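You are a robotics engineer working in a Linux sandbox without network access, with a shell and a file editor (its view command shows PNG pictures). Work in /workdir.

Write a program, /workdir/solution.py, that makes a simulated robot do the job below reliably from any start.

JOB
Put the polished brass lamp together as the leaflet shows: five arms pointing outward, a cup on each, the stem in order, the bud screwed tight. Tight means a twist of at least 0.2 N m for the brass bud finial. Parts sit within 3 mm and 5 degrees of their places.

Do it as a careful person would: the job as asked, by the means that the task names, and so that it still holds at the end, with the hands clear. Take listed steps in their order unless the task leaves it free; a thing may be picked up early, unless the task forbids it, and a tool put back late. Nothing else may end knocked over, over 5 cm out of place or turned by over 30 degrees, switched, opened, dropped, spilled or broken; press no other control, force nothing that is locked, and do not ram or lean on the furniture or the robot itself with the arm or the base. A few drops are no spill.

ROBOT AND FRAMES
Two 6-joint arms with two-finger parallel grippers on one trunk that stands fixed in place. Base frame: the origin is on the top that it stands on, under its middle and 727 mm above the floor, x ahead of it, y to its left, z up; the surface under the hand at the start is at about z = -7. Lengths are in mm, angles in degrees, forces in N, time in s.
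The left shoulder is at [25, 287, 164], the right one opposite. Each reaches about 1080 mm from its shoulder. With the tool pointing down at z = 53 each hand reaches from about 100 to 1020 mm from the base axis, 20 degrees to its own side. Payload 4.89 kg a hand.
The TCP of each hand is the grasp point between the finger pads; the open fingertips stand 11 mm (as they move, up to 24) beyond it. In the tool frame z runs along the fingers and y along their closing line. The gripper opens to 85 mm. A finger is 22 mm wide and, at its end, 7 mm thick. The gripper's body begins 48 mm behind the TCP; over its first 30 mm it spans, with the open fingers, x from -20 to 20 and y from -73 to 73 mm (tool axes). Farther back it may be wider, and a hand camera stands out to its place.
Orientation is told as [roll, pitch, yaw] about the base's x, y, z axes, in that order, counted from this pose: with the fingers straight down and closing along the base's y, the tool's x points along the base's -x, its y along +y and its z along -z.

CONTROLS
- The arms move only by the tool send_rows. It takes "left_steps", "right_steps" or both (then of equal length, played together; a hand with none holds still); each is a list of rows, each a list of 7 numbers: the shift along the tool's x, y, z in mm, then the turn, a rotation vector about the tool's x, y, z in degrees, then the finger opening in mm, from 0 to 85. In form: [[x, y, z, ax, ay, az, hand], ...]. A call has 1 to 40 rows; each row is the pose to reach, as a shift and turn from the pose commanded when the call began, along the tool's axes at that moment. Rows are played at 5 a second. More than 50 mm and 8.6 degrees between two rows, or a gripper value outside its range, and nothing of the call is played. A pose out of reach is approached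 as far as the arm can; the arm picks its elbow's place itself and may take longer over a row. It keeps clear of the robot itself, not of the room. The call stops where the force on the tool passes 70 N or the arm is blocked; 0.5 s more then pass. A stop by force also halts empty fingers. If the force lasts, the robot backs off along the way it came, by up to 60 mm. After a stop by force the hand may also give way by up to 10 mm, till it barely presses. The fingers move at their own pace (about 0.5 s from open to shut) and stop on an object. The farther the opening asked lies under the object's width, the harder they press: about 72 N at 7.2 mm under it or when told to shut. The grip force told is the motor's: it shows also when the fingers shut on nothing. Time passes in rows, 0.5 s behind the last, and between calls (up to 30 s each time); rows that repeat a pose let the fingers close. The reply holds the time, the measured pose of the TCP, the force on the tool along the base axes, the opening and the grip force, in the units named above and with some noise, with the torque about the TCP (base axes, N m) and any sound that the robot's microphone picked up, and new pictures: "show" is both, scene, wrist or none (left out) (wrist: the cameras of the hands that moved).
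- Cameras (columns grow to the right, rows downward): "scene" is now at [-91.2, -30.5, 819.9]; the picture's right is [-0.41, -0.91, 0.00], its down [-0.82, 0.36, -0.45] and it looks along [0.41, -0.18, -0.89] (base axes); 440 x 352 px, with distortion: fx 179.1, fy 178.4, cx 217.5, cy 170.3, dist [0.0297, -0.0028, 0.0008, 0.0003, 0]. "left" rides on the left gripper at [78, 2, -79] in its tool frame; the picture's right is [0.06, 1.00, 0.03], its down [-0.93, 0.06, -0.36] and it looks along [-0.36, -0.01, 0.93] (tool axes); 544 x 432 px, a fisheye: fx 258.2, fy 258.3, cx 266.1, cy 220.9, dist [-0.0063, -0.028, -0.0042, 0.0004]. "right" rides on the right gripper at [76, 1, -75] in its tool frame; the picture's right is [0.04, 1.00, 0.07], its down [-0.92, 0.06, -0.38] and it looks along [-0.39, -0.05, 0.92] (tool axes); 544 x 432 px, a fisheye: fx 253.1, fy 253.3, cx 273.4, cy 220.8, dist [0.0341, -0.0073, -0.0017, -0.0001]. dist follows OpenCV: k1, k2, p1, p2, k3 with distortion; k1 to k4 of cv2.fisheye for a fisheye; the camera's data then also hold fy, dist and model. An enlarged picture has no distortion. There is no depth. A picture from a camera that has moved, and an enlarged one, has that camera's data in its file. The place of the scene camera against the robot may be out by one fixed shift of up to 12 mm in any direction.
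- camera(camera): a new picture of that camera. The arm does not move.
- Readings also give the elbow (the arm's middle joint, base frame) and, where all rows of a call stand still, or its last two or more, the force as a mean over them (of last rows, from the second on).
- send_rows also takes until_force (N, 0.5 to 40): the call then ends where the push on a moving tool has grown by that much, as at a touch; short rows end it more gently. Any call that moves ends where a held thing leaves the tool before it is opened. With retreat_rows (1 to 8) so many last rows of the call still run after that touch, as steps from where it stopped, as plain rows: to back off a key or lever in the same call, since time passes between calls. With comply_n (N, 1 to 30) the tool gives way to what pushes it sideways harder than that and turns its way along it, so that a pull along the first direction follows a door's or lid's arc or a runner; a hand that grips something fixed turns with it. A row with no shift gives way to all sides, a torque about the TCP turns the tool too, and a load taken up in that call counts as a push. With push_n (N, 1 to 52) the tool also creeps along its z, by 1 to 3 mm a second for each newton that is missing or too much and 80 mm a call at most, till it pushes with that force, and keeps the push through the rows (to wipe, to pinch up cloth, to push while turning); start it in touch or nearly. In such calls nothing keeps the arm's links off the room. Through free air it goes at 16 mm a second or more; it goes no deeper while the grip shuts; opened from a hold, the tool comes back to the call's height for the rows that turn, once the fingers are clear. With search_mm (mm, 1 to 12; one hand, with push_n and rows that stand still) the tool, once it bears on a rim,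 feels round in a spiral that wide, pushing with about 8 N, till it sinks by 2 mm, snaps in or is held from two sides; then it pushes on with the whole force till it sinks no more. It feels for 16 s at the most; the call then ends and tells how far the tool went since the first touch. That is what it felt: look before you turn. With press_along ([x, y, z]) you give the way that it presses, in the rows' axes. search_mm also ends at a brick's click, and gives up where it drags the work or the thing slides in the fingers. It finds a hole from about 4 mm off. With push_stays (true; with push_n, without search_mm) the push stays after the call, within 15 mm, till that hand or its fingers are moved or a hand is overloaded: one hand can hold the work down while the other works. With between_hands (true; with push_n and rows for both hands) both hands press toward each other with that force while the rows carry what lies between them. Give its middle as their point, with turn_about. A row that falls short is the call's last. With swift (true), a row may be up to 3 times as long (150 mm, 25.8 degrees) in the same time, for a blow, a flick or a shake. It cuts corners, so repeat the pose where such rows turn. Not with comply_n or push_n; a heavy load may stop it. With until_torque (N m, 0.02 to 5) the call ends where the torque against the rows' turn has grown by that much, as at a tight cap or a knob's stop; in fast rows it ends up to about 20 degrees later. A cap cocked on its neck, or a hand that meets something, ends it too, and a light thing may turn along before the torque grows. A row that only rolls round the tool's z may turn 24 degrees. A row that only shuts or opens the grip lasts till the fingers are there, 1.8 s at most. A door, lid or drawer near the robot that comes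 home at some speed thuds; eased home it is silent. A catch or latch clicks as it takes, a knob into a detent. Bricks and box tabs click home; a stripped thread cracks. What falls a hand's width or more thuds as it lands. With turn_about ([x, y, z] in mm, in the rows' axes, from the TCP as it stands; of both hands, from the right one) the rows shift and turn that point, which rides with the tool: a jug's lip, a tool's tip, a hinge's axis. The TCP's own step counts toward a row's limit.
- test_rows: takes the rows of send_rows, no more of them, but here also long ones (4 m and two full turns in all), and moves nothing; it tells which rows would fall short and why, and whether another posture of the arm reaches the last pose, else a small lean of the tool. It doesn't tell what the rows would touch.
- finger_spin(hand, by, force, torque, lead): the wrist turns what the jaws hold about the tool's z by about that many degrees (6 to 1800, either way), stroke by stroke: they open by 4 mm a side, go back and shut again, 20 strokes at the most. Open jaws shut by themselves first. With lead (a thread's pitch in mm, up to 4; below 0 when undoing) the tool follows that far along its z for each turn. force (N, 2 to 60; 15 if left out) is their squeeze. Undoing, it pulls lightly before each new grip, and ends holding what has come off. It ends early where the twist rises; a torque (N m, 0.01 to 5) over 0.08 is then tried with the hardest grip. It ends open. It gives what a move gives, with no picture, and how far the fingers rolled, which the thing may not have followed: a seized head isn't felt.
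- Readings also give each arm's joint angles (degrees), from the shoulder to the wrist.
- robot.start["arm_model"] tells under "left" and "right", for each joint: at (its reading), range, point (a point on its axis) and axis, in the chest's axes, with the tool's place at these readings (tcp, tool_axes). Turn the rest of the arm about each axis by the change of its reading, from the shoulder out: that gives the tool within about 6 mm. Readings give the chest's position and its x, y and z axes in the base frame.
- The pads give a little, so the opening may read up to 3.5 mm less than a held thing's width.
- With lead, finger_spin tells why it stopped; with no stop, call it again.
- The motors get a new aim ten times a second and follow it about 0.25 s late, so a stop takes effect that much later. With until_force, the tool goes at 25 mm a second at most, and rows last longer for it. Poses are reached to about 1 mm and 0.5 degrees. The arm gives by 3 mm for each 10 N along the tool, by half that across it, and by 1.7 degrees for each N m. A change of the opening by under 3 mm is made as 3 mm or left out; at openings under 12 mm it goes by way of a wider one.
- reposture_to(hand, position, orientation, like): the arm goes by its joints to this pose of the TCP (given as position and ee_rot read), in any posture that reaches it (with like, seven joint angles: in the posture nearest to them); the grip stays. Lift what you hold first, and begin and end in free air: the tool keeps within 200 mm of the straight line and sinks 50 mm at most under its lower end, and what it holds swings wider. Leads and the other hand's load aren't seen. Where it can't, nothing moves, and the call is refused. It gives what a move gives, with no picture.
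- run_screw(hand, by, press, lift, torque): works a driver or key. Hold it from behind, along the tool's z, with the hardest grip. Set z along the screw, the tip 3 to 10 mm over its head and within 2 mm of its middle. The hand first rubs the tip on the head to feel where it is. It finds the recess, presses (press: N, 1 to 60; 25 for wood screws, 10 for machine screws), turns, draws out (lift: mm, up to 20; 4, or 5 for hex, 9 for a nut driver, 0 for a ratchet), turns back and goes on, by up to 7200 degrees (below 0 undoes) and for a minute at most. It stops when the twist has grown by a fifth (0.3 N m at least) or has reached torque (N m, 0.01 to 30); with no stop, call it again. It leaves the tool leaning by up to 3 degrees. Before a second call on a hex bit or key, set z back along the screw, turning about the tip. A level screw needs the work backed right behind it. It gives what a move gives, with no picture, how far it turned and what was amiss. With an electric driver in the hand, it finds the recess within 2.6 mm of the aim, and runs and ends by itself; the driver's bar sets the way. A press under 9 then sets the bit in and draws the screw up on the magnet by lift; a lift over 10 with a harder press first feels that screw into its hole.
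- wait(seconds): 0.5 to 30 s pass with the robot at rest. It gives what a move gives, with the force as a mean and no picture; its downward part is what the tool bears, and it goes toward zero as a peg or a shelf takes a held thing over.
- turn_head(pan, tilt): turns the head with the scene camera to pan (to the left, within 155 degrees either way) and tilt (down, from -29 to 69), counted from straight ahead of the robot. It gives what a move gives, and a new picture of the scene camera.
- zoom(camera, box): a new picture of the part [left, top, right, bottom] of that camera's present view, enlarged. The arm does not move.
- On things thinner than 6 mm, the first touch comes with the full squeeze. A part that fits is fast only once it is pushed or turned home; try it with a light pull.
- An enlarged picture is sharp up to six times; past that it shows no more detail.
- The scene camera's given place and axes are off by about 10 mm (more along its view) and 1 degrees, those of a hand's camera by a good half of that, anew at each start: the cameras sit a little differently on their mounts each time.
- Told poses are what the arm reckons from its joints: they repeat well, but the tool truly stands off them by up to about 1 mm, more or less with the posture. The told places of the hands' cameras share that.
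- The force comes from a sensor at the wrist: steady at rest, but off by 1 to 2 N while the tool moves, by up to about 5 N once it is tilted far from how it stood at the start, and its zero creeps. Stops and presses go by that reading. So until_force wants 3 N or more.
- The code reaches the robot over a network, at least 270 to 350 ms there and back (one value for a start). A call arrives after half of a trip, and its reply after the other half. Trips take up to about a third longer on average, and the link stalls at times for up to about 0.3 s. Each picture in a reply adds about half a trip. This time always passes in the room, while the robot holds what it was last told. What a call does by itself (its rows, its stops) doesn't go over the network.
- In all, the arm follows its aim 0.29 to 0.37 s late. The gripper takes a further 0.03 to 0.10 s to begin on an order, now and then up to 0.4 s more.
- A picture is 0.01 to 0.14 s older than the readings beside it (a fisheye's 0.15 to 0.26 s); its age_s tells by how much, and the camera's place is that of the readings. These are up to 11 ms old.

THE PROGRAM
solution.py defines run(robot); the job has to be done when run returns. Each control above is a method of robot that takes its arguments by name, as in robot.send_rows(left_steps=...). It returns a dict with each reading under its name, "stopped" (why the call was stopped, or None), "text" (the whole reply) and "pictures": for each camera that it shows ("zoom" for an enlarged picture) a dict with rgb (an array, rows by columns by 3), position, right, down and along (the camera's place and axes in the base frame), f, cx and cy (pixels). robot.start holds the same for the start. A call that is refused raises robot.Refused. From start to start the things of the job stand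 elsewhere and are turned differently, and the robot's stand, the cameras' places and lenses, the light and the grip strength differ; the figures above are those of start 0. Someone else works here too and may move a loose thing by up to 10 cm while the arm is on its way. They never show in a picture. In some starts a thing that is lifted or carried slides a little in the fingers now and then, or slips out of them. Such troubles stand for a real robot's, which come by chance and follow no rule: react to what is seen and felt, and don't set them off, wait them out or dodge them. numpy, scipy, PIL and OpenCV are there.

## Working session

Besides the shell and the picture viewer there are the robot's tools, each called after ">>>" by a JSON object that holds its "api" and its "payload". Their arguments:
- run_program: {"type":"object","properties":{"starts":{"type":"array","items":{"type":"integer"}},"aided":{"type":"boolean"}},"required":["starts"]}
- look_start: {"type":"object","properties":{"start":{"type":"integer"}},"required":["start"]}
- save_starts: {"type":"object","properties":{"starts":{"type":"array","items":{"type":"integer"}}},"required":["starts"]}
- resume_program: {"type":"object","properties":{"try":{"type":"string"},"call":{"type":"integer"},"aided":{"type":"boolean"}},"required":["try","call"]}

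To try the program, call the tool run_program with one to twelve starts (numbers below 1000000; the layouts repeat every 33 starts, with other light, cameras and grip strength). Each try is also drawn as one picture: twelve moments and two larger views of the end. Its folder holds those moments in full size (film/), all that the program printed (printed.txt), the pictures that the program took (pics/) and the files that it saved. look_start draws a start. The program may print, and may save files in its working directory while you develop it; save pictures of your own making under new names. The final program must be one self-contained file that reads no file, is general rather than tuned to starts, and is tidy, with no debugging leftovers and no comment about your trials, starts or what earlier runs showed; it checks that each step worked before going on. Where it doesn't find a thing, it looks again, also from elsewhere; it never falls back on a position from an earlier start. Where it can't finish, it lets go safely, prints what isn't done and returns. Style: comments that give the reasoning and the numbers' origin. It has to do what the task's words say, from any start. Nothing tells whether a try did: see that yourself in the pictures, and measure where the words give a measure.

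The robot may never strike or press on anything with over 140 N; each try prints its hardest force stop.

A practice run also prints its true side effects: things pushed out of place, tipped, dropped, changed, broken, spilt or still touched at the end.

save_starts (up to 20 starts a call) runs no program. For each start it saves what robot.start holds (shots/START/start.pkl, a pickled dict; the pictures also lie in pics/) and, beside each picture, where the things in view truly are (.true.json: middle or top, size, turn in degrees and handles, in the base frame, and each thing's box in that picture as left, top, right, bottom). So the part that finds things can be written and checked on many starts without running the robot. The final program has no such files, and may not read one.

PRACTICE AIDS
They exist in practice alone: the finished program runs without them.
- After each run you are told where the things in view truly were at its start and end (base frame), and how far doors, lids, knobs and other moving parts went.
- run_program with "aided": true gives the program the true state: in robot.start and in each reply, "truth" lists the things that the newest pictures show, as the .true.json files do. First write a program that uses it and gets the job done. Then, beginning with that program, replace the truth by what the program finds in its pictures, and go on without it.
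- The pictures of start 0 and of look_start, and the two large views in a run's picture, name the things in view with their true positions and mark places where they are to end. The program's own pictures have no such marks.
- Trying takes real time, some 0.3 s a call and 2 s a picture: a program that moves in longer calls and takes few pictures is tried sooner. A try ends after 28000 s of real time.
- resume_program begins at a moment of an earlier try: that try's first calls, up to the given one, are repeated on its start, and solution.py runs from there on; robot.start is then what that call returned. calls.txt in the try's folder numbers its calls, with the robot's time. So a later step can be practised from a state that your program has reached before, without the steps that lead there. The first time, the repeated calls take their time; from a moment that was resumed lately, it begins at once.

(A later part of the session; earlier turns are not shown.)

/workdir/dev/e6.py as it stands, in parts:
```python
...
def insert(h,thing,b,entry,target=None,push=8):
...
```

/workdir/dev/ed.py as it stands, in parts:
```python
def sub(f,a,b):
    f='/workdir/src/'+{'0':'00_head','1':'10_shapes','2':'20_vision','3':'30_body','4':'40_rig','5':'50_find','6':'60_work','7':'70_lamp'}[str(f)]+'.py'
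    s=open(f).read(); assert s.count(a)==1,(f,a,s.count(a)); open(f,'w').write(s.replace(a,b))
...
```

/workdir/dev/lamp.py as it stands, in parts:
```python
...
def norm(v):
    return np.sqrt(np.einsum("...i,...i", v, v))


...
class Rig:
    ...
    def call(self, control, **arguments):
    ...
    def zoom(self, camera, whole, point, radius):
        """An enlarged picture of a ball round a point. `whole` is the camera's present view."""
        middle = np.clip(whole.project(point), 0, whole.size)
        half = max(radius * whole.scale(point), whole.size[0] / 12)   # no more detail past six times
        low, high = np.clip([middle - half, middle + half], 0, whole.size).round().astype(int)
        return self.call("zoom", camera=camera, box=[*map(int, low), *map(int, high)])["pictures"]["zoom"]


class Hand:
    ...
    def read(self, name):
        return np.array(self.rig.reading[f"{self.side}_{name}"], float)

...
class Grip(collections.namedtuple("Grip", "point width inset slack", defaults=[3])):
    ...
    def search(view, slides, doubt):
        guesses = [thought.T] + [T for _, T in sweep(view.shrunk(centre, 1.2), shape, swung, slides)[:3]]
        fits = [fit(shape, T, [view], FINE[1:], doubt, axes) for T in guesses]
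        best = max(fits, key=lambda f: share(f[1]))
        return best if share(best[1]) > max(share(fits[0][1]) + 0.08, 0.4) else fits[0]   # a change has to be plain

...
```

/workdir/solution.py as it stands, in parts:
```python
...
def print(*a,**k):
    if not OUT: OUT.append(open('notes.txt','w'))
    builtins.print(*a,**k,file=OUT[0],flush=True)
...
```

```bash
cd /workdir && cp -r src pics/src_039 && python3 - <<'E'
import sys;sys.path.insert(0,'dev')
from ed import *
sub(4,'''        low, high = np.clip([middle - half, middle + half], 0, whole.size).round().astype(int)
        return self.call("zoom", camera=camera, box=[*map(int, low), *map(int, high)])["pictures"]["zoom"]
''','''        box = np.clip([middle - half, middle + half], 0, whole.size) - whole.middle
        corner = np.abs(box).max(0)
        corner *= min(1, 1.15 * whole.focal[0] / norm(corner))   # a fisheye has no rays far out in its black corners
        box = np.clip(box, -corner, corner) + whole.middle
        return self.call("zoom", camera=camera, box=box.round().astype(int).ravel().tolist())["pictures"]["zoom"]
''')
E
cat src/60_work.py
```

```text
# ----------------------------------------------------------------------------
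# Handling the parts.
# ----------------------------------------------------------------------------


class Grip(collections.namedtuple("Grip", "point width inset slack", defaults=[3])):
    """Where a part is held: a `point` where it is `width` (give or take `slack`) wide, `inset` from the fingertips."""

    @property
    def opening(self):
        return min(self.width + 11, 85)


GRIPS = {BRANCH: Grip((4.4, 0, 14.5), 12, 8.5), BELL: Grip((0, 0, 8.5), 40, 5.5), BALL: Grip((0, 0, 14), 38, 8),
         COLUMN: Grip((0, 0, 48), 30, 8.5), BOWL: Grip((0, 0, 26), 20, 9), COLLAR: Grip((0, 0, 10), 32, 7),
         BUD: Grip((0, 0, 35), 30, 8), CUP: Grip((0, 0, 22), 40, 8.5), FOOT: Grip((0, 0, 235), 8, 18)}
UPTURNED_CUP = Grip((0, 0, 16.5), 40, 5.5)   # its rim is on the ground
# A fallen branch lies on a face that it is otherwise held by, so the block's upper corner is taken
# lengthwise. Held by the plate or the tube it swings too easily to be fitted, but can be moved.
BY_THE_CORNER = [Grip((4.2, y, 18), 17.4, 2.8) for y in (-2.8, 2.8)]
BY_THE_PLATE = Grip(PIN - 2.1 * UP, 17.6, 5.5)
BY_THE_TUBE = Grip((0, 0, 0), 12, 3, 7)

# A pitch leans the hand off the part's axis, with the camera high if positive. These are
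# the ones that keep the palm off the rod and the fingers off the parts below, the best first.
TO_FIT = {BRANCH: (-24, -30, -17, -40, 42, 50, -50), BELL: (-38, -44, 58), BALL: (-38, -44, 58),
          COLUMN: (0, -20, 20, -40, 45, -50), BOWL: (0, -15, 15), COLLAR: (0, -15, 15, -30, 30), BUD: (0,),
          CUP: (0, -15, 15, -30, 30, -45, 45)}
TO_STAND = (0, -15, 15, -30, 30, -45, 45, -55, 55, 65, 75)              # for standing a part on the bench
TO_LAY = (90, -90, 70, -70, 110, -110, 50, -50, 135, -135, 125, -125)   # for laying it on its side

REACH_TIME = 7.5   # s from the last look at a part until the fingers are shut on it
RE_AIM = 2       # degrees that a planned pose may be corrected by: 10 mm at the wrist, the spare in its girth
ADRIFT = 30        # mm of margin round a held part that cannot be made out in the fingers

# Where to try next if a part stands flat on a rim. Chamfers catch from about 1 mm off.
PECKS = [radius * rot((first + turn) * UP) @ EX for radius, first in ((1, 0), (2, 30), (3.3, 0))
         for turn in (0, 180, 60, 240, 120, 300)]

Plan = collections.namedtuple("Plan", "cost hand part pitch take")


def grasps(grip, T, pitch, turns=np.arange(0, 360, 15)):
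    """Tool poses that hold a part with this pitch, from the given sides."""
    axes = T[:3, :3] @ rot(np.outer(turns, UP)) @ rot(pitch * EY) @ DOWN
    # Leaning pads take the part near their lower corner, which keeps that corner off the ground.
    across = np.clip(-2 * axes[:, 2, 0], -1, 1) * min(11 - grip.inset, 7)
    return pose(apply(T, grip.point), axes) @ pose(-np.outer(across, EX) - (fingertip(grip.width) - grip.inset) * UP)


def way_to_take(hand, part, pitch, berth, opening=None):
    """The best Way to pick a part up with this pitch, or None. With no pitch, it is pinched anyhow round its middle."""
    shape, sides = part.shape, np.arange(0, 360, 15)

    def way(grip, pairs):
        loads = [Thing(shape, inv(tool) @ T, grip=grip) for tool, T in pairs]
        return hand.way_to(np.array(pairs)[:, 0], opening or grip.opening, loads, 40, berth, part)

    if pitch is None:
        grip, places = Grip((0, 0, 0), 2 * shape.radius, 6, 2 * shape.radius - 12), [(part.centre, sides)]
        if shape is BRANCH:
            bends = apply(part.T, BENDS)
            grip, places = BY_THE_TUBE, [((a + b) / 2, heading(b - a) + sides[::12]) for a, b in zip(bends, bends[1:])]
        ways = (way(grip, [(tool, part.T) for place, turns in places for tool in grasps(grip, pose(place), lean, turns)])
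                for lean in (0, 20, -20, 40, -40))
        return next(filter(None, ways), None)
    grip, ends = GRIPS[shape], [part.T]
    if shape in TWO_ENDED:
        ends.append(nudge(part.T, np.r_[0, 0, 0, 180 * EX], shape.centre))
    elif shape is CUP and angle(part.axis, UP) > 150:
        grip = UPTURNED_CUP
    elif shape is BRANCH:
        by_the_block = way(grip, [(tool, part.T) for tool in grasps(grip, part.T, pitch, [180 * (pitch < 0)])])
        if by_the_block or part.pegged:
            return by_the_block
        if abs(pitch) <= 55:
            upper = int(part.T[2, 1] > 0)
            grip = BY_THE_CORNER[upper]
            return way(grip, [(tool, part.T) for tool in grasps(grip, part.T, pitch, [90 if upper == (pitch > 0) else -90])])
        grip = BY_THE_PLATE
    # The sides are counted from the highest one.
    return way(grip, [(tool, T) for T in ends for tool in grasps(grip, T, pitch, heading(T[2]) + sides)])


def way_to_put(hand, load, goal, rise, berth=0.3):
    """The best Way to bring a load to a pose, turned anyhow about its axis unless it is a branch, or None."""
    turns = [0] if load.shape is BRANCH else np.arange(0, 360, 10)
    poses = goal @ pose(axes=rot(np.outer(turns, UP))) @ inv(load.T)
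    return hand.way_to(poses, load.grip.opening - 2, [load] * len(poses), rise, berth)


def plan_move(rig, parts, goal, rise, pitches, berth):
    """The best Plan for a hand to pick up one of the parts so that it can bring it to the goal, or None."""
    plans = []
    for rank, pitch in enumerate(pitches):
        for hand in rig.workers:
            takes = [(take, part) for part in parts if (take := way_to_take(hand, part, pitch, berth))]
            if takes:
                take, part = min(takes, key=lambda pair: pair[0].cost)
                with rig.without(part):
                    if put := way_to_put(hand, take.load, goal, rise):
                        plans.append(Plan(take.cost + put.cost + 10 * rank, hand, part, pitch, take))
        if any(plan.cost < 250 + 100 * rank for plan in plans):   # good enough
            break
    return min(plans, key=lambda plan: plan.cost, default=None)


def look_again(hand, part):
    """Measures a loose part anew, from elsewhere if need be. Gives how far it has moved; forgets it if it is gone."""
    rig, shape, before = hand.rig, part.shape, part.centre
    for attempt in range(3):
        if attempt:
            eyes = around(before, [240], [50, 65])
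            hand = rig.face(before, eyes, rig.random.uniform(0, 150, len(eyes)), [part])
            if not hand:
                break
        view = hand.look(before, shape.radius + 25, [part])
        raised = not on_ground(rig.bench, part)
        if shape is BRANCH and not part.pegged:   # it is long enough to show how far off it is
            T, support = fit_propped(shape, fit_propped(shape, part.T, view)[0], view)
            if rig.room[0].distance(apply(T, shape.skin)).min() < -2.5:   # unless too little of it is in view
                T, support = fit_lying(rig.bench, shape, part.T, view, 3)
        elif raised:
            T, support = refit(shape, part.T, view, disc(6, 0.8), (2, 2, 0.03 if part.pegged else 2, 2, 2, 2))
        else:
            T, support = fit_lying(rig.bench, shape, part.T, view, 5 * (1 < angle(part.axis, UP) < 179))
        note("again", view, best=(shape.name, T), moved=apply(T, shape.centre) - part.centre, share=share(support), in_view=view.part_in_view(shape, T))
        if share(support) > (0.45 if shape is BRANCH else 0.62):
            part.T = T
            return part.centre - before
        wider = hand.look(before, shape.radius + 55, [part])
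        if near := recognise(rig, wider, before, 45, [shape], [part], [shape] * raised):
            part.T = near.T
            return part.centre - before
        if view.part_in_view(shape, part.T) > 0.7 and attempt:
            break
    rig.lose(part)
    raise Trouble(f"the {shape.name} is no longer where it was seen")


def close_on(hand, part, tool, load):
    """Feels its way down to a tool pose and shuts the fingers on the part, which is the `load` in that frame."""
    name, opening = part.shape.name, hand.opening
    if hand.feel(hand.straight(tool, 5), 7) > 4.5:   # short by less, the pads still get a hold
        raise Trouble(f"the fingers met something over the {name}")
    load = Thing(part.shape, inv(hand.T) @ tool @ load.T, grip=load.grip)
    gap = hand.grip(0)
    note("gripped", None, gap=gap, F=hand.read("ft_force"), off=(inv(tool) @ hand.T)[:3, 3])
    if abs(gap - load.grip.width) > load.grip.slack:
        hand.grip(opening)
        raise Trouble(f"the fingers shut to {gap:.0f} mm, which is not the {name}'s width")
    hand.rig.mark_hole(part)   # it has now been seen from close by
    hand.rig.forget(part)
    hand.held = load


def pick(plan):
    """Picks a part up and lifts it clear."""
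    _, hand, part, pitch, take = plan
    note("pick", None, side=hand.side, part=part.shape.name, T=take.T, out=take.out, cost=plan.cost, pitch=pitch)
    rig, grasp, hand.opening = hand.rig, inv(part.T) @ take.T, take.opening
    hand.go(take.q, take.load)
    moved, tool = look_again(hand, part), part.T @ grasp
    if norm(moved) > 3 or angle(tool[:3, :3].T, take.T[:3, :3].T).max() > RE_AIM:
        # A round part on its side may creep on for minutes. It is then met farther on, with the jaws wide.
        since = rig.reading["time"]
        speed = 1 / (rig.call("wait", seconds=2)["time"] - since) * look_again(hand, part) * (1, 1, 0)
        note("speed", None, v=speed)
        rolling = part.shape is not BRANCH and norm(speed) > 0.6
        part.T = pose(rolling * REACH_TIME * speed) @ part.T
        take = rolling and way_to_take(hand, part, pitch, 1, 85) or way_to_take(hand, part, pitch, 1)
        if not take:
            raise Trouble(f"the {part.shape.name} lies otherwise than was thought")
        tool, hand.opening = take.T, take.opening
    hand.go(take.q, take.load)   # the look may have taken it away
    hand.way_out = pose(take.out) @ tool
    hand.move(hand.way_out)
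    try:
        close_on(hand, part, tool, take.load)
    except Trouble:
        if on_ground(rig.bench, part):   # it has been moved, or was taken for another part
            rig.lose(part)
        raise
    hand.withdraw()


def side_on(branch):
    """Places to see a branch from the side, and what each one costs for being off square."""
    eyes = around(branch.centre, [300, 420, 540], [15, 32],
                  heading(branch.T[:, 0]) + np.add.outer((90, -90), (-44, -22, 0, 22, 44)).ravel())
    return eyes, 400 * (1 - np.abs(unit(eyes - branch.centre) @ branch.T[:3, 1])) + 0.5 * norm(eyes - branch.centre)


def measure_held(hand):
    """Measures how the part sits in the fingers. Tells whether that is much as was thought."""
    rig, held, tool = hand.rig, hand.held, hand.T
    shape, axes, thought = held.shape, tool[:3, :3], Thing(held.shape, tool @ held.T)
    centre, pinch = thought.centre, apply(thought.T, held.grip.point)
    # The pads leave it free only to slide along them and to swing about the closing line.
    swung = pose(pinch, rot(np.outer(np.arange(-90, 91, 3), axes[:, 1]))) @ pose(-pinch) @ thought.T

    def search(view, slides, doubt):
        guesses = [thought.T] + [T for _, T in sweep(view.shrunk(centre, 1.2), shape, swung, slides)[:3]]
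        fits = [fit(shape, T, [view], FINE[1:], doubt, axes) for T in guesses]
        best = max(fits, key=lambda f: share(f[1]))
        return best if share(best[1]) > max(share(fits[0][1]) + 0.08, 0.4) else fits[0]   # a change has to be plain

    view, slides = hand.look(centre, shape.radius + 15, [held]), disc(20, 1) @ axes.T[[0, 2, 1]]
    if held.grip is not GRIPS[BRANCH]:
        T, support = search(view, slides, (1, 0.5, 1, 1, 3, 1))
        held.margin = ADRIFT * (share(support) < 0.25)
    elif hand.other in rig.workers and rig.face(centre, *side_on(thought), hands=[hand.other], beside=True):
        # The hand's own camera sees a branch end on, so the other one measures it. The two
        # arms' reckonings differ by up to 1.5 mm: only what goes beyond that is a slide.
        side_view = hand.other.look(centre, shape.radius + 25, [held])
        T, support = search(side_view, slides, (2, 0.5, 2, 0.5, 3, 0.5))
        slid = apply(T, held.grip.point) - pinch
        note("side", side_view, best=(shape.name, T), moved=slid, turn=rotvec(T[:3, :3] @ thought.T[:3, :3].T) @ axes, share=share(support), n=len(support))
        held.margin = ADRIFT * (share(support) < 0.25 and len(support) > 60)
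        T = pose(-min(norm(slid), 1.5) * unit(slid)) @ T if share(support) > 0.4 else thought.T
        T, support = fit(shape, T, [view], FINE[3:], (0.2, 0.5, 0.2, 0.5, 0.2, 0.5), axes)
    else:   # end on, only a slide straight down can be told from a swing
        swung = swung[26:35]
        T, support = search(view, np.outer(np.arange(-12, 3), UP), (0.4, 0.5, 0.4, 0.5, 1, 0.5))
    note("held", view, best=(shape.name, T), moved=(apply(T, shape.centre) - centre) @ axes, turn=rotvec(T[:3, :3] @ thought.T[:3, :3].T) @ axes, share=share(support), gap=hand.read("finger_gap"))
    held.T = inv(tool) @ T
    return norm(apply(T, shape.skin) - thought.skin).max() < 2.5 and angle(T[:3, 2], thought.axis) < RE_AIM


def bring(hand, goal, rise):
    """Carries the held part to over a goal, and measures it there. Gives the Way down."""
    for _ in range(4):
        # It never sits quite as planned, which may use up the spare in the hand's girth.
        put = way_to_put(hand, hand.held, goal, rise) or way_to_put(hand, hand.held, goal, rise, -1.5)
        if not put:
            raise NoWay(f"the {hand.held.shape.name} cannot be put there as it is held")
        hand.go(put.q)
        as_thought = measure_held(hand)
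        if hand.held.margin:
            raise Trouble(f"the {hand.held.shape.name} cannot be made out in the fingers")
        if as_thought:
            hand.way_out = hand.aim
            return put
    raise Trouble(f"the {hand.held.shape.name} keeps sliding in the fingers")


def tool_for(hand, goal):
    """The tool pose, near the present one, that has the held part at the goal."""
    now = hand.aim @ hand.held.T
    if hand.held.shape is not BRANCH:
        goal = pose(goal[:3, 3], axes_along(goal[:3, 2], now[:3, 0]))
    return goal @ inv(hand.held.T)


def lower_onto(hand, seat, entry, rests=True):
    """Lowers the held part to its seat; its guide (socket, rod or pin) begins `entry` mm higher.

    Where it meets the rim, it is lifted and tried a little aside: sliding it about on the rim
    would drag the lamp, which moves at about 5 N. If it `rests` on the seat, that has to be felt.
    """
    home, up, pecks = tool_for(hand, seat), seat[:3, 2], itertools.cycle(PECKS @ seat[:3, :3].T)
    name, end, offset, entered = hand.held.shape.name, -3.5 * rests, np.zeros(3), None

    def over(height):
        return pose(offset + height * up) @ home

    height = entry + 4
    hand.move(over(height), 20)
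    free = hand.read("ft_force")
    for _ in range(len(PECKS) + 1):
        if height > entry - 4:
            height = hand.feel(hand.straight(over(max(entry - 7, end)), 1.5), 6) + max(entry - 7, end)
        if height < entry - 4:   # on the guide, where a firmer push overcomes any binding
            entered = offset if entered is None else entered
            height = hand.feel(hand.straight(over(end), 4), 16) + end
        push = (hand.read("ft_force") - free) * (1, 1, 0)
        note("peck", None, height=height, entry=entry, offset=offset, F=hand.read("ft_force") - free, at=(hand.T - over(height))[:2, 3])
        if rests and height < end + 0.6:
            raise Trouble(f"the {name} missed its seat")
        if height < 3.2:
            return hand.move(over(height))   # takes the push off
        if norm(push) > 0.8:   # a chamfer or the guide's flank shows the way
            offset = offset + 0.6 * unit(push)
        else:   # flat on the rim, or on the narrow step where the rod's thread ends
            offset = next(pecks) if entered is None else entered + 0.8 * unit(next(pecks))
        hand.move(pose((height + 2.5 - (hand.aim - home)[:3, 3] @ up) * up) @ hand.aim)
        height += 2.5
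        hand.move(over(height))
    raise Trouble(f"the {name} does not go down to its seat")


def let_go(hand, put, T):
    """Opens the fingers and leaves the part, which is expected to come to rest at the pose T. Gives the part."""
    part, hand.held = Thing(put.load.shape, T), None
    hand.rig.things.append(part)
    hand.grip(put.opening)
    return part


def set_down(hand, goal):
    """Puts the held part on the bench, or a branch into the rack."""
    put = bring(hand, goal, 45)
    tool = tool_for(hand, goal)
    hand.move(pose(put.out) @ tool)
    if Thing(hand.held.shape, goal).pegged:
        lower_onto(hand, goal, PEG)
    elif hand.feel(hand.straight(pose(-4 * UP) @ tool, 4), 5) > 10:
        raise Trouble(f"the {hand.held.shape.name} met something over the bench")
    let_go(hand, put, goal)
    hand.withdraw()


def free_spots(rig, shape, axes=None):
    """Poses with room all round for a part, upright or else lying like `axes`: the roomiest and handiest first."""
    if shape is BRANCH and axes is None:
        poses = [hole @ pose(axes=rot(turn * UP)) for turn in (0, 180) for hole in rig.holes.values()]
        return [T for T in poses if all(t.distance(apply(T, shape.skin)).min() > 8 for t in rig.things)]
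    plan = grid(np.arange(-110, 251, 20), np.arange(-760, 301, 20)).reshape(-1, 3)
    plan = plan[np.abs(box_distance(plan[:, :2], MAT.low[:2], MAT.high[:2])) >= max(40, shape.radius + 5)]
    spots = apply(rig.bench, plan)
    spots[:, 2] -= height_over_ground(rig.bench, spots)
    room = np.min([t.distance(spots + z * UP) - 50 * (t.shape is FOOT)   # the branches will stand out over it
                   for t in rig.room[1:] + rig.things + [TRUNK] for z in (15, 100)], 0)
    stretch = np.abs([norm(spots - hand.shoulder.T[:3, 3]) - 560 for hand in rig.workers])
    costs = 3 * np.maximum(110 - room, 0) + 0.3 * stretch.mean(0) + rig.whims(len(spots))
    costs[room < max(55, shape.radius + 15)] = np.inf
    ways, poses = [np.eye(3)] if axes is None else rot(np.outer(np.arange(0, 360, 60), UP)) @ axes, []
    for _ in range(8):
        if np.isfinite(costs).any():
            spot = spots[costs.argmin()]
            costs[norm(spots - spot) < 90] = np.inf
            poses += [pose(spot - np.r_[way[:2] @ shape.centre, (shape.skin @ way[2]).min()], way) for way in ways]
    return poses


def shift(rig, part, berth, axes, wanted):
    """Moves a part to a free spot where it is `wanted`, upright or lying. Tells whether there was a way to."""
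    pitches = [pitch for pitch in (TO_STAND if axes is None else TO_LAY)
               if any(way_to_take(hand, part, pitch, berth) for hand in rig.workers)]
    with rig.without(part):
        spots = free_spots(rig, part.shape, axes) if pitches else []
    for spot in spots:
        plan = plan_move(rig, [part], spot, 45, pitches, berth)
        with rig.without(part):
            good = plan and wanted(Thing(part.shape, spot))
        if good:
            pick(plan)
            set_down(plan.hand, spot)
            return True
    return False


def lay_elsewhere(rig, part, berth, wanted):
    """Lays a part that isn't upright on its side on a free spot, where it is `wanted` or can be stood up from."""
    def helps(moved):
        pitches = [pitch for pitch in (45, -45) if any(way_to_take(hand, moved, pitch, 3) for hand in rig.workers)]
        return pitches and (wanted(moved) or any(plan_move(rig, [moved], spot, 45, pitches, 3)
                                                 for spot in free_spots(rig, part.shape)))

    tilt = angle(part.axis, UP)
    if part.shape is BRANCH:   # it rests on its block, its bend and its plate, 7 degrees off flat
        return not part.pegged and shift(rig, part, berth, rot(np.copysign(83, part.T[2, 1]) * EX), helps)
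    if tilt < 30 or tilt > 150 and part.shape in TWO_ENDED:
        return False
    return shift(rig, part, berth, part.T[:3, :3] if tilt < 130 else rot(90 * EX), helps)


def lay_down(hand):
    """Lowers the held part onto a free spot, however it hangs in the fingers. It then has to be found anew."""
    rig, held = hand.rig, hand.held
    turns = rot(np.outer(np.arange(0, 360, 30), UP))
    for spot in free_spots(rig, BOWL):   # room for the bowl is room for any part
        # With the TCP 30 mm up, the fingertips just clear the bench.
        tools = pose(spot[:3, 3] + 30 * UP, np.vstack([turns @ hand.aim[:3, :3], turns @ DOWN]))
        if put := hand.way_to(tools, held.grip.opening, [held] * len(tools), 45, 3):
            hand.go(put.q)
            hand.way_out = hand.aim
            hand.feel(hand.straight(put.T, 4), 5)
            hand.held, rig.lost_at = None, spot[:3, 3]
            hand.grip(put.opening)
            return hand.withdraw()
    raise NoWay(f"there is no place to put the {held.shape.name} down")


def put_aside(hand):
    """Frees a hand: sets what it holds down upright, or else as it hangs."""
    with contextlib.suppress(Trouble):
        for spot in [] if hand.held.margin else free_spots(hand.rig, hand.held.shape):
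            if way_to_put(hand, hand.held, spot, 45):
                return set_down(hand, spot)
    hand.withdraw()
    if hand.held:
        lay_down(hand)


def lift_out(rig, part):
    """Gets a part out of a corner where no proper grip reaches it. Tells whether there was a way to."""
    for hand in [] if part.shape is BOWL else rig.workers:   # the bowl is wider than the jaws
        if take := way_to_take(hand, part, None, 1):
            pick(Plan(take.cost, hand, part, None, take))
            lay_down(hand)
            survey(rig, 6)
            return True
    return False


def move_away(rig, part, wanted=lambda moved: True):
    """Moves a part to a free spot, in the best way that there is. Tells whether there is one."""
    return any(shift(rig, part, berth, None, wanted) or lay_elsewhere(rig, part, berth, wanted)
               for berth in (3, 1)) or lift_out(rig, part)


def fetch(lamp, shape, goal, rise):
    """Gets a part of this shape into a hand, held so that it can go to the goal. Gives that hand.

    A part that cannot be taken so where it lies is first moved to a free spot;
    if it cannot be taken at all, its neighbours are.
    """
    rig = lamp.rig

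    def direct(*parts, berth=3):
        return plan_move(rig, parts, goal, rise, TO_FIT[shape], berth)

    for berth in (3, 3, 3, 1, 1, 1):
        # A fallen branch, which suits only some sockets, comes first; then those that the lamp will grow over.
        parts = sorted(lamp.loose(shape), key=lambda part: (part.pegged, norm((part.T - lamp.foot.T)[:2, 3])))
        if not parts:
            raise Trouble(f"no loose {shape.name} can be found")
        for some in [[part] for part in parts] if shape is BRANCH else [parts]:
            if plan := direct(*some, berth=berth):
                pick(plan)
                return plan.hand
        if not any(move_away(rig, part, direct) for part in parts):
            neighbours = sorted(lamp.loose(*STEM, BUD, CUP), key=lambda t: t.distance(parts[0].centre))
            any(move_away(rig, t) for t in neighbours if t not in parts and t.distance(parts[0].centre) < 90)
    if not parts[0].pegged:   # it may have been seen wrongly, or have rolled on
        rig.lose(parts[0])
    raise Trouble(f"the {shape.name} cannot be got at")
```

```bash
cd /workdir && cat src/70_lamp.py
```

```text
# ----------------------------------------------------------------------------
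# The lamp.
# ----------------------------------------------------------------------------

SAG = pose(0.8 * UP, rot(2.3 * EY))   # a branch tips over its block's outer edge, by the play of its peg
THREAD = 6.8     # mm that the bud stands over its seat before it is turned
LEAD = 1.25      # mm a turn: an M8 thread
TIGHT = 0.35     # N m: well over the 0.2 asked for, yet hardly enough to turn the lamp on the mat
# mm over its seat at which a part is let go. The bell and the column slide the rest, since the
# fingers would meet the branches with the one, and the palm would meet the rod with the other.
SLIDE = {BELL: 22, COLUMN: 7}
ELBOW_ROOM = 360   # mm from a shoulder's axis to the rod: the shoulder sweeps 223, the cups stand out 125


class Lamp:
    """The foot and the parts that are on it, by the number of their step."""

    STEPS = 5 * [BRANCH] + [*STEM, BUD] + 5 * [CUP]   # in the leaflet's order
    FIRST_CUP = STEPS.index(CUP)

    def __init__(self, rig, foot):
        self.rig, self.foot, self.parts = rig, foot, {}
        # Sockets that face the rack are filled last, as their branches would hang over those still in it.
        self.turns = sorted(range(0, 360, 72), key=lambda turn: foot.T[:3, :3] @ rot(turn * UP)[:, 0] @ rig.bench[:3, 1])

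    def loose(self, *shapes):
        return [t for t in self.rig.things if t.shape in shapes and t not in self.parts.values()]

    def seat(self, step):
        """The pose of a step's part when it is home, and how far above that its guide begins."""
        shape = self.STEPS[step]
        if shape is BRANCH:
            return self.foot.T @ pose(axes=rot(self.turns[step] * UP)) @ pose((SOCKET_RING, 0, HUB_TOP)), PEG
        if shape is CUP:
            below = step - self.FIRST_CUP
            return (self.parts[below].T if below in self.parts else self.seat(below)[0]) @ pose(PIN), PIN_LENGTH
        height = HUB_TOP + sum(below.height for below in self.STEPS[5:step])
        return self.foot.T @ pose(height * UP), ROD_TOP - height

    def move_to(self, T):
        """Notes that the foot, with all that is on it, stands at a pose."""
        change = T @ inv(self.foot.T)
        for thing in [self.foot, *self.parts.values()]:
            thing.T = change @ thing.T

    def find_again(self):
        """Finds the whole lamp anew, in case it was moved or turned."""
        rig, foot, own = self.rig, self.foot, [self.foot, *self.parts.values()]
        marks = [(SOCKETS, np.eye(4))] + [(t.shape, inv(foot.T) @ t.T) for t in own if t.shape in (BRANCH, CUP)]

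        def support(turn):   # of turns that look alike, the least is the likeliest
            return (1 - abs(turn) / 1000) * sum(
                edge_equations(view, shape, T @ pose(axes=rot(turn * UP)) @ at, 1.5)[3].sum() for shape, at in marks)

        for enough in (0.55, 0.52, 0.47, 0.42):   # a wrong place gets up to 0.4 of the support
            hub = apply(foot.T, 80 * UP)
            eyes = around(hub, [330, 400], [40, 50])
            if hand := rig.face(hub, eyes, rig.random.uniform(0, 150, len(eyes)), own):
                T, _ = fit_foot(hand.look(hub, 190, own), [foot.T], 115, (10, 10, 0.03, 0, 0, 0))
                view = hand.look(apply(T, 80 * UP), 130 if self.parts else 80, own)
                T = T @ pose(axes=rot(max(range(-180, 180, 2), key=support) * UP))
                view.blockers += [Thing(t.shape, T @ inv(foot.T) @ t.T) for t in own[1:]]
                T, seen = fit(FOOT, T, [view], FINE, (2, 2, 0.03, 0, 0, 1))
                note("refound", view, best=("foot", T), moved=(T - foot.T)[:3, 3], share=share(seen))
                if share(seen) > enough:
                    return self.move_to(T)
        raise Trouble("the lamp cannot be found again")

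    def hemmed_in(self, things):
        """The loose parts that no hand could pick up if these things stood in place of the bare foot."""
        def can_take(part):
            pitches = [None] if part.shape is BRANCH else TO_STAND
            return any(way_to_take(hand, part, pitch, 1) for pitch in pitches for hand in self.rig.workers)

        near = [t for t in self.loose(*KIT) if not t.pegged and norm((t.T - things[0].T)[:2, 3]) < 260]
        with self.rig.without(self.foot, things):
            return [part for part in near if not can_take(part)]

    def clear_round(self, spot=None):
        """Moves away the loose parts that could not be picked up once the lamp stands whole, here or on a new spot."""
        there = np.eye(4) if spot is None else pose(spot - self.foot.T[:3, 3])
        whole = [Thing(FOOT, there @ self.foot.T, 4)]
        whole += [Thing(shape, there @ self.seat(step)[0], 4) for step, shape in enumerate(self.STEPS)]
        for part in self.hemmed_in(whole):
            move_away(self.rig, part, lambda moved: whole[0].distance(moved.centre) > 100)

    def give_room(self):
        """Moves the bare foot along the mat if it stands so near a shoulder that the arm cannot work round it."""
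        rig, foot, here = self.rig, self.foot, self.foot.T[:3, 3]

        def elbow_room(places):
            return np.min([norm((places - hand.shoulder.T[:3, 3])[..., :2]) for hand in rig.hands], 0)

        if elbow_room(here) > ELBOW_ROOM:
            return
        spots = apply(rig.bench, grid(np.arange(-80, 81, 10), np.arange(-570, -179, 10)).reshape(-1, 3))
        others = np.vstack([t.skin for t in rig.things if t is not foot]) * (1, 1, 0) + here * UP
        spots = [spot for spot in spots[elbow_room(spots) > ELBOW_ROOM + 10] if segment_distance(others, here, spot).min() > 80]
        spots = sorted(spots, key=lambda spot: norm(spot - here) + 3 * max(150 - norm(others - spot).min(), 0))[:40]
        spots.sort(key=lambda spot: len(self.hemmed_in([Thing(FOOT, pose(spot), 8)])))
        for spot in spots:
            self.clear_round(spot)
            if any(self.carry_foot(hand, spot) for hand in rig.workers):
                return
        print("The foot stands close to a shoulder and cannot be moved.")

    def carry_foot(self, hand, spot):
        """Carries the foot by its rod, just clear of the mat, where a slip does no harm. Tells whether it could."""
        foot, poses = self.foot, np.vstack([grasps(GRIPS[FOOT], self.foot.T, pitch) for pitch in (0, -20, 20)])
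        take = hand.way_to(poses, 40, [None] * len(poses), 40, 3)
        if not take:
            return False
        lifted, there = pose(12 * UP) @ take.T, pose(spot - foot.T[:3, 3])
        path = [take.T, *hand.straight(there @ lifted, 10, lifted), pose(take.out) @ there @ take.T]
        q = joints_for(hand.side, np.array(path))
        if np.isnan(q).any() or hand.clearance(q, hand.obstacles(foot), 85)[0].min() < BERTH:
            return False
        hand.opening = take.opening
        hand.go([q[-1], q[0], take.q[-1]])
        self.measure(hand, 0)
        hand.way_out = hand.aim
        close_on(hand, foot, take.T, Thing(FOOT, inv(take.T) @ foot.T, grip=GRIPS[FOOT]))
        try:
            hand.move(lifted, 3)
            note("lifted", None, F=hand.read("ft_force"), z=(hand.T - take.T)[2, 3])
            hand.move(there @ lifted, 6)
            hand.move(there @ take.T, 2)
        finally:
            foot.T, hand.held = pose((hand.T - take.T)[:3, 3] * (1, 1, 0)) @ foot.T, None
            self.rig.things.append(foot)
            hand.way_out = pose(take.out) @ hand.aim
            hand.grip(85)
        hand.withdraw()
        self.find_again()
        return True

    def measure(self, hand, step):
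        """Measures the place for a step's part from where the hand is."""
        if self.STEPS[step] is CUP:
            base, point, size = self.parts[step - self.FIRST_CUP], PIN - 15 * EX, 40
            shifts, doubt = disc(9, 0.8), (1.5, 1.5, 0.2, 1, 1, 2)
        else:
            base, point, size = self.foot, 80 * UP, 80
            shifts, doubt = disc(6, 0.8), (2, 2, 0.1, 0, 0, 2 * (self.STEPS[step] is BRANCH))
        view = hand.look(apply(base.T, point), size, [base])
        T, support = refit(base.shape, base.T, view, shifts, doubt)
        moved = apply(T, point) - apply(base.T, point)
        note("lamp" if base is self.foot else "pin", view, best=(base.shape.name, T), moved=moved, share=share(support), n=len(support))
        # A wrong place gets up to 0.4 of the support, and brass before brass little more. A change has to be plain.
        if share(support) > 0.4 + 0.015 * norm(moved):
            if base is self.foot:
                self.move_to(T)
            base.T = T
            return
        if len(support) > 30:   # else it is merely hidden from here
            self.find_again()
            raise Trouble("the lamp did not stand as was thought")

    def screw(self, hand):
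        """Turns the held bud down until the wrist feels it tight. If that fails, takes it off again."""
        top, sunk, bud = hand.T[:3, 3], 0, hand.held
        hand.held, hand.opening = None, bud.grip.opening

        def spin(way, **options):   # a call ends after about a minute, so each asks for no more than 2.5 turns
            reply = self.rig.call("finger_spin", hand=hand.side, by=way * 900, force=15, lead=way * LEAD, **options)
            note("spin", None, sunk=top[2] - hand.T[2, 3], off=hand.T[:2, 3] - top[:2], rolled=reply["fingers rolled"], gap=hand.read("finger_gap"))
            hand.aim = hand.T
            return reply["stopped"] or "", sunk + way * LEAD * abs(reply["fingers rolled"]) / 360

        def take_place():   # the tool creeps up or down with each stroke, and must stay on the bud's widest ring
            hand.move(pose(top - (np.clip(sunk, 0, THREAD) + 3) * UP, axes_along(-UP, hand.aim[:3, 0])))

        def pressed_twist():   # if the whole lamp turns along, a push of 20 N holds it on the mat
            hand.grip(0)
            stopped = hand.send([hand.aim @ pose(axes=rot(max(turn, 0) * UP)) for turn in range(-16, 62, 2)],
                                push_n=20, until_torque=TIGHT)
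            note("twist", None, stopped=stopped, M=hand.read("wrist_torque"), F=hand.read("ft_force"))
            hand.aim = hand.T
            hand.grip(bud.grip.opening)
            return "torque" in (stopped or "")

        try:
            for _ in range(4):
                stopped, sunk = spin(1, torque=TIGHT)
                take_place()
                if "rose to the torque" in stopped or stopped and sunk > THREAD:
                    break
            if sunk > THREAD - 2 and ("rose to the torque" in stopped or pressed_twist()):
                return
            for _ in range(5):
                stopped, sunk = spin(-1)
                if hand.read("finger_gap") < bud.grip.width + 2:   # it ends holding what has come off
                    break
                take_place()
            hand.grip(0)
            raise Trouble("the bud did not screw home")
        finally:
            hand.held = bud

    def inspect(self, hand, step):
        """Checks that a step's part sits in its place. If not, it counts as loose again."""
        rig, part, seen_at = self.rig, self.parts[step], None
        shape, centre = part.shape, part.centre
        for attempt in range(3):
            if attempt or shape is BRANCH:
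                eyes, costs = side_on(part) if shape is BRANCH else (around(centre, [260], [30, 45]), 0)
                hand = rig.face(centre, eyes, costs + rig.random.uniform(0, 200 * attempt, len(eyes)), [part]) or hand
            view = hand.look(centre, shape.radius + 20, [part])
            T, support = refit(shape, part.T, view, np.outer(np.arange(0, 18, 0.7), UP), (1, 1, 1, 2, 2, 2))
            note("placed", view, best=(shape.name, T), moved=(T - part.T)[:3, 3], share=share(support), n=len(support))
            if share(support) > 0.48:
                # Its guide leaves it no play sideways, so what counts is its height and its lean.
                if abs((T - part.T)[2, 3]) < 2.6 and norm((T - part.T)[:2, 3]) < 4 and angle(T[:3, 2], part.axis) < 4:
                    return
                seen_at = T
        del self.parts[step]
        if seen_at is not None:
            part.T = seen_at
            raise Trouble(f"the {shape.name} sits badly")
        rig.lose(part)
        missing = missing_parts(rig)[shape]
        survey(rig, 6)
        if missing_parts(rig)[shape] < missing:
            raise Trouble(f"the {shape.name} fell off")
        print(f"The {shape.name} was felt going home but cannot be made out there.")
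        rig.things.append(part)
        self.parts[step] = part

    def put_on(self, step):
        rig, shape, (seat, entry) = self.rig, self.STEPS[step], self.seat(step)
        hand = next((hand for hand in rig.hands if hand.held), rig.workers[0])
        if step not in self.parts:   # else trouble came only after it was let go
            short = THREAD if shape is BUD else SLIDE.get(shape, 0)
            goal, rise = seat @ pose(short * UP), entry - short + 28
            if not hand.held:
                hand = fetch(self, shape, goal, rise)
            put = bring(hand, goal, rise)
            self.measure(hand, step)
            seat = self.seat(step)[0]
            try:
                lower_onto(hand, seat @ pose(short * UP), entry - short, shape not in SLIDE)
            except Trouble:
                if hand.held or shape is BUD:   # else it slipped out over its guide, and may well have slid home
                    raise
            if shape is BUD:
                self.screw(hand)
            self.parts[step] = let_go(hand, put, seat @ SAG if shape is BRANCH else seat)
            hand.withdraw()
        if shape is BUD:   # its turns and its twist have shown that it is home, but may have moved the lamp
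            self.find_again()
        else:
            self.inspect(hand, step)

    def persist(self, job, shape=None):
        """Does a job, and after trouble tries it other ways. A part of this shape may stay in hand for a second try."""
        rig, kept = self.rig, None
        for attempt in range(14):
            rig.whim = 60 * min(attempt, 5)
            try:
                for hand in rig.hands:
                    hand.withdraw()
                    if hand.held and (hand.held.shape is not shape or hand.held is kept):
                        kept = None
                        put_aside(hand)
                    kept = hand.held or kept
                if rig.lost_at is not None or missing_parts(rig)[shape] and not self.loose(shape):
                    rig.call("wait", seconds=3)   # for what has fallen to settle
                    survey(rig, 16 if attempt < 5 else 5)
                    if shape is BRANCH and attempt < 3:
                        self.clear_round()
                return job()
            except Trouble as trouble:
                print(f"Trouble: {trouble}.")
        raise Trouble("it failed too often")

    def build(self):
        self.persist(partial(survey, self.rig, 24))
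        self.persist(self.give_room)
        self.persist(self.clear_round)
        for step, shape in enumerate(self.STEPS):
            self.persist(partial(self.put_on, step), shape)

    def stand_back(self):
        """Puts down anything that is still in hand, and takes both hands well away from the lamp."""
        whole = Shape("lamp", [Tube(self.foot.T[:3, 3], apply(self.foot.T, 200 * UP), 125)])
        for hand in self.rig.hands:
            for _ in range(3):
                with contextlib.suppress(Trouble):
                    hand.withdraw()
                    if hand.held:
                        put_aside(hand)
                    hand.park(whole, 100)


def run(robot):
    rig, lamp = Rig(robot), None
    try:
        for attempt in range(4):
            try:
                lamp = lamp or Lamp(rig, get_bearings(rig, attempt > 1))
            except Trouble as trouble:
                print(f"Trouble: {trouble}.")
        if not lamp:
            raise Trouble("the workplace cannot be made out")
        lamp.build()
        print("The lamp is together.")
    except Trouble as trouble:
        left = [shape.name for step, shape in enumerate(Lamp.STEPS) if not lamp or step not in lamp.parts]
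        print(f"Giving up, as {trouble}. Not put on: {', '.join(left) or 'nothing, but the last check failed'}.")
    if lamp:
        lamp.stand_back()
```

View /workdir/runs/039_start345/film.png

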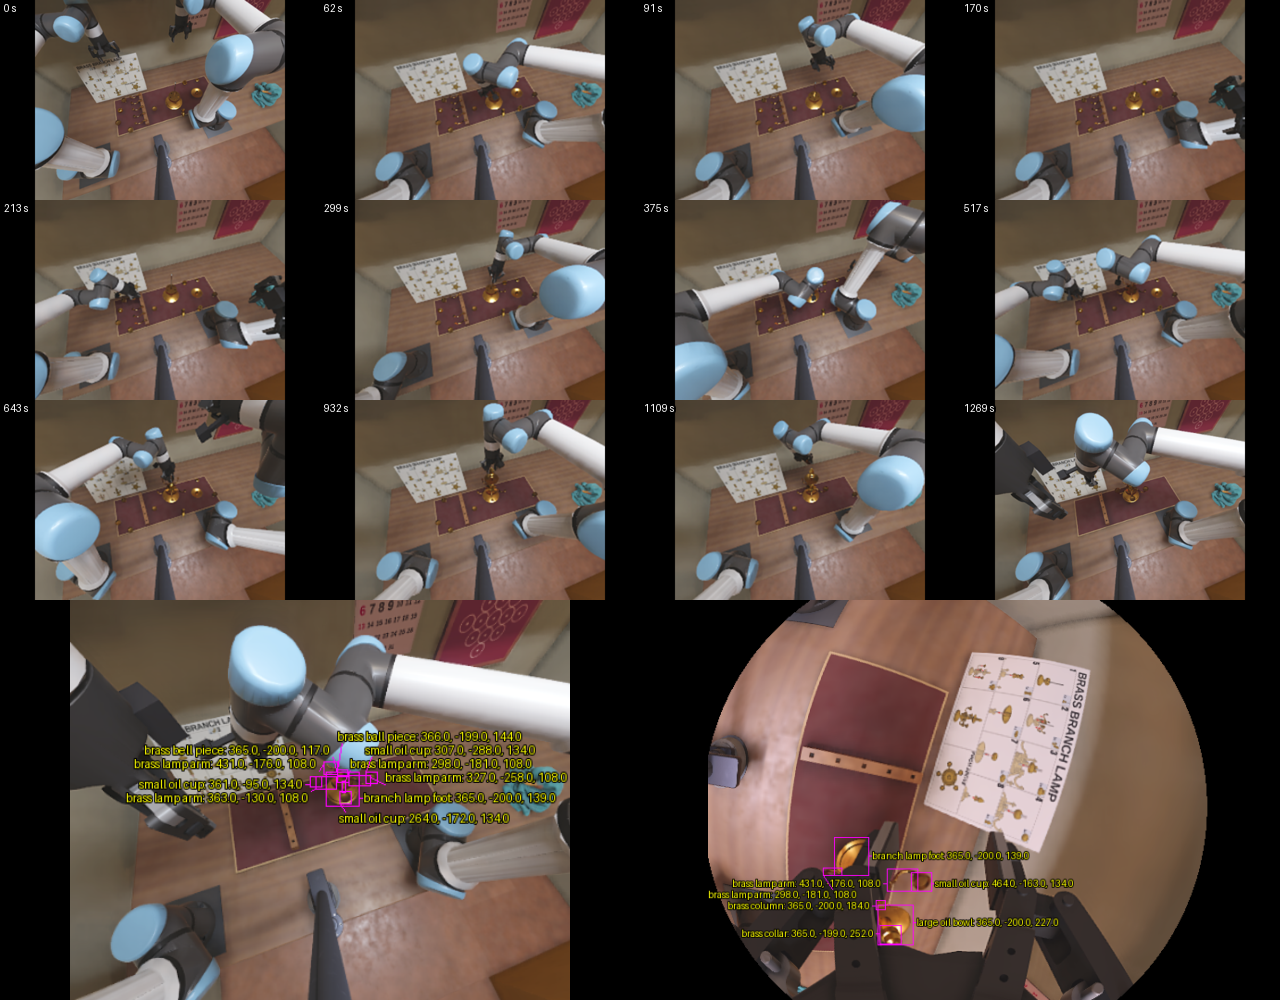

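```bash
cd /workdir && for d in runs/039_start*; do echo "== ${d##*/}"; grep -E "spin|twist" $d/notes.txt | cut -c1-190; done; ls runs/039_start345
```

```text
== 039_start345
150 932s spin sunk=2.4 off=[0.70 0.20] rolled=900 gap=[44.00]
151 995s spin sunk=9 off=[-0.10 -0.20] rolled=900 gap=[44.00]
   STOP finger_spin the twist at the wrist rose to the torque asked for
152 1033s spin sunk=10.9 off=[0.60 -0.10] rolled=378 gap=[44.00]
== 039_start352
143 959s spin sunk=2.7 off=[-0.50 -0.10] rolled=900 gap=[44.40]
144 1023s spin sunk=9.9 off=[-1.20 0.30] rolled=900 gap=[44.40]
   STOP finger_spin the twist at the wrist rose to the torque asked for
145 1061s spin sunk=10.2 off=[-0.70 0.30] rolled=369 gap=[44.40]
== 039_start353
168 959s spin sunk=2.4 off=[0.00 -0.60] rolled=900 gap=[43.80]
169 1022s spin sunk=8 off=[0.10 0.10] rolled=900 gap=[42.70]
   STOP finger_spin the twist at the wrist rose to the torque asked for
170 1061s spin sunk=9.7 off=[0.00 -0.30] rolled=381 gap=[42.70]
== 039_start354
136 849s spin sunk=3.5 off=[-0.10 -0.30] rolled=900 gap=[44.30]
137 913s spin sunk=8.1 off=[0.10 -0.10] rolled=900 gap=[44.30]
   STOP finger_spin the twist at the wrist rose to the torque asked for
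138 952s spin sunk=10.4 off=[-0.70 0.00] rolled=369 gap=[44.00]
== 039_start355
131 750s spin sunk=2.8 off=[-1.60 1.10] rolled=900 gap=[42.50]
132 814s spin sunk=6.6 off=[-0.20 0.80] rolled=900 gap=[42.50]
   STOP finger_spin the twist at the wrist rose to the torque asked for
133 852s spin sunk=9.3 off=[-0.40 1.00] rolled=370 gap=[42.80]
== 039_start356
136 782s spin sunk=2.2 off=[-0.60 -0.10] rolled=900 gap=[44.40]
137 845s spin sunk=9.5 off=[-0.70 0.80] rolled=900 gap=[44.00]
   STOP finger_spin the twist at the wrist rose to the torque asked for
138 883s spin sunk=10.1 off=[-0.40 0.50] rolled=378 gap=[43.60]
== 039_start357
141 798s spin sunk=2.8 off=[-0.60 -0.40] rolled=900 gap=[44.50]
142 860s spin sunk=9.7 off=[-0.50 -0.80] rolled=900 gap=[43.90]
   STOP finger_spin the twist at the wrist rose to the torque asked for
143 896s spin sunk=10.1 off=[-0.70 -0.40] rolled=364 gap=[43.90]
== 039_start358
163 849s spin sunk=3.3 off=[0.20 0.20] rolled=900 gap=[43.70]
164 912s spin sunk=8.4 off=[0.80 1.20] rolled=900 gap=[42.80]
   STOP finger_spin the twist at the wrist rose to the torque asked for
165 949s spin sunk=10 off=[0.40 0.40] rolled=376 gap=[43.70]
== 039_start359
135 798s spin sunk=2.8 off=[0.40 -0.10] rolled=900 gap=[44.50]
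136 864s spin sunk=9.2 off=[0.40 -0.30] rolled=900 gap=[44.50]
   STOP finger_spin the twist at the wrist rose to the torque asked for
137 903s spin sunk=9.8 off=[1.00 0.10] rolled=377 gap=[44.50]
== 039_start360
181 1007s spin sunk=2.1 off=[-0.40 0.40] rolled=900 gap=[44.00]
182 1070s spin sunk=8.5 off=[-0.60 0.60] rolled=900 gap=[44.00]
   STOP finger_spin the twist at the wrist rose to the torque asked for
183 1107s spin sunk=10.7 off=[0.10 0.40] rolled=377 gap=[43.30]
== 039_start361
196 971s spin sunk=3.3 off=[0.00 -0.30] rolled=900 gap=[43.50]
197 1033s spin sunk=7.8 off=[0.20 -0.30] rolled=900 gap=[42.90]
   STOP finger_spin the twist at the wrist rose to the torque asked for
198 1078s spin sunk=10.9 off=[-0.10 -0.20] rolled=362 gap=[42.40]
== 039_start362
173 1088s spin sunk=2.1 off=[-0.20 -0.20] rolled=900 gap=[43.90]
174 1154s spin sunk=8.6 off=[-0.50 0.20] rolled=900 gap=[43.90]
   STOP finger_spin the twist at the wrist rose to the torque asked for
175 1201s spin sunk=11 off=[-0.20 0.10] rolled=361 gap=[43.90]
calls.txt
film
film.png
log.pkl
notes.txt
pics
printed.txt
solution.py
```

```bash
cd /workdir && cat > final.sh <<'E'
cd /workdir; cat src/*.py > dev/lamp.py; grep -vE '^\s*note\(' dev/lamp.py > solution.py; python3 dev/lint.py
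E
cat > dev/lint.py <<'E'
import ast,builtins,collections,re
src=open('/workdir/solution.py').read();tree=ast.parse(src)
for i,l in enumerate(src.split('\n'),1):
    if len(l)>120: print('long',i,len(l))
    if l!=l.rstrip(): print('trailing',i)
loads=collections.Counter(n.id for n in ast.walk(tree) if isinstance(n,ast.Name) and isinstance(n.ctx,ast.Load))
attrs=collections.Counter(n.attr for n in ast.walk(tree) if isinstance(n,ast.Attribute) and isinstance(n.ctx,ast.Load))
top=set()
for n in tree.body:
    if isinstance(n,(ast.FunctionDef,ast.ClassDef)): top.add(n.name)
    elif isinstance(n,(ast.Import,ast.ImportFrom)): top|={(a.asname or a.name) for a in n.names}
    else: top|={m.id for m in ast.walk(n) if isinstance(m,ast.Name) and isinstance(m.ctx,ast.Store)}
print('unused top',[t for t in top if not loads[t]])
for c in ast.walk(tree):
    if isinstance(c,ast.ClassDef):
        for f in c.body:
            if isinstance(f,ast.FunctionDef) and not attrs[f.name] and not f.name.startswith('__'): print('unused method',c.name,f.name)
print('unused attrs',{n.attr for n in ast.walk(tree) if isinstance(n,ast.Attribute) and isinstance(n.ctx,ast.Store) and not attrs[n.attr]})
def funcs(n):
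    for c in n.body:
        if isinstance(c,ast.FunctionDef): yield c
        elif isinstance(c,ast.ClassDef): yield from funcs(c)
for f in funcs(tree):
    st={m.id for m in ast.walk(f) if isinstance(m,ast.Name) and isinstance(m.ctx,ast.Store)}|{a.arg for a in ast.walk(f) if isinstance(a,ast.arg)}|{m.name for m in ast.walk(f) if isinstance(m,(ast.FunctionDef,ast.ExceptHandler)) and m is not f and m.name}
    ld={m.id for m in ast.walk(f) if isinstance(m,ast.Name) and isinstance(m.ctx,ast.Load)}
    if st-ld-{'_','self'}: print('unused in',f.name,st-ld-{'_','self'})
    if ld-st-top-set(dir(builtins)): print('UNDEFINED in',f.name,ld-st-top-set(dir(builtins)))
for i,l in enumerate(src.split('\n'),1):
    if re.search(r'\b(trial|tries|start|starts|run|runs|debug|TODO|truth|open\(|practice|layout)\b',l): print('word',i,l.strip()[:140])
print(len(src.split('\n')),'lines')
E
sh final.sh
```

```text
long 124 124
long 254 121
long 794 123
long 818 125
long 868 122
long 1076 121
long 1203 128
long 1219 121
long 1310 121
long 1516 121
long 1531 125
long 1909 121
long 1982 128
unused top []
unused attrs set()
unused in edges {'eye'}
unused in edges {'eye'}
unused in find_mat {'score'}
unused in move_away {'moved'}
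word 417 """For each direction of the normal, a map of how near (within 3 pixels) a clear edge runs."""
word 549 # The robot's body. Lengths are those of robot.start["arm_model"] for the right
word 617 """Joint angles for tool poses, with the elbow up as at the start; NaN where out of reach."""
word 656 # in the mat's top, x runs across the mat to the back wall. Measured on rectified pictures.
word 710 self.robot, self.reading = robot, robot.start
word 891 if part:   # it may start in touch with a neighbour, but must not be lifted into anything
word 935 def straight(self, goal, step, start=None):
word 937 start = self.aim if start is None else start
word 938 way = inv(start) @ goal
word 941 return list(start @ pose(share * shift, rot(share * turn)))
word 974 start, obstacles, random = self.q, self.obstacles() + [self.other.body()], self.rig.random
word 975 ends = np.array([start, goal])
word 983 free &= self.is_posture(q) | (norm((q - start) * LEVERS) < 60)
word 993 trees = [[start]], [[goal]]
word 999 grow(one, np.clip(start + random.random() * (goal - start) + detour, JOINT_LOW, JOINT_HIGH))
word 1131 run = np.cumsum(np.moveaxis(braid, axis, 0), 1)
word 1132 run = run[:2 * spare + 1] if inward > 0 else run[sides[axis]:]
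word 1133 score += np.moveaxis(run[:, sides[1 - axis]:] - run[:, :2 * spare + 1], 0, axis) / (2 * sides.sum())
word 1423 """A first idea of the bench from the pictures at the start. If need be, the head looks about for more."""
word 1424 views = [View(picture) for picture in rig.robot.start["pictures"].values()]
word 2134 """Does a job, and after trouble tries it other ways. A part of this shape may stay in hand for a second try."""
word 2174 def run(robot):
2191 lines
```

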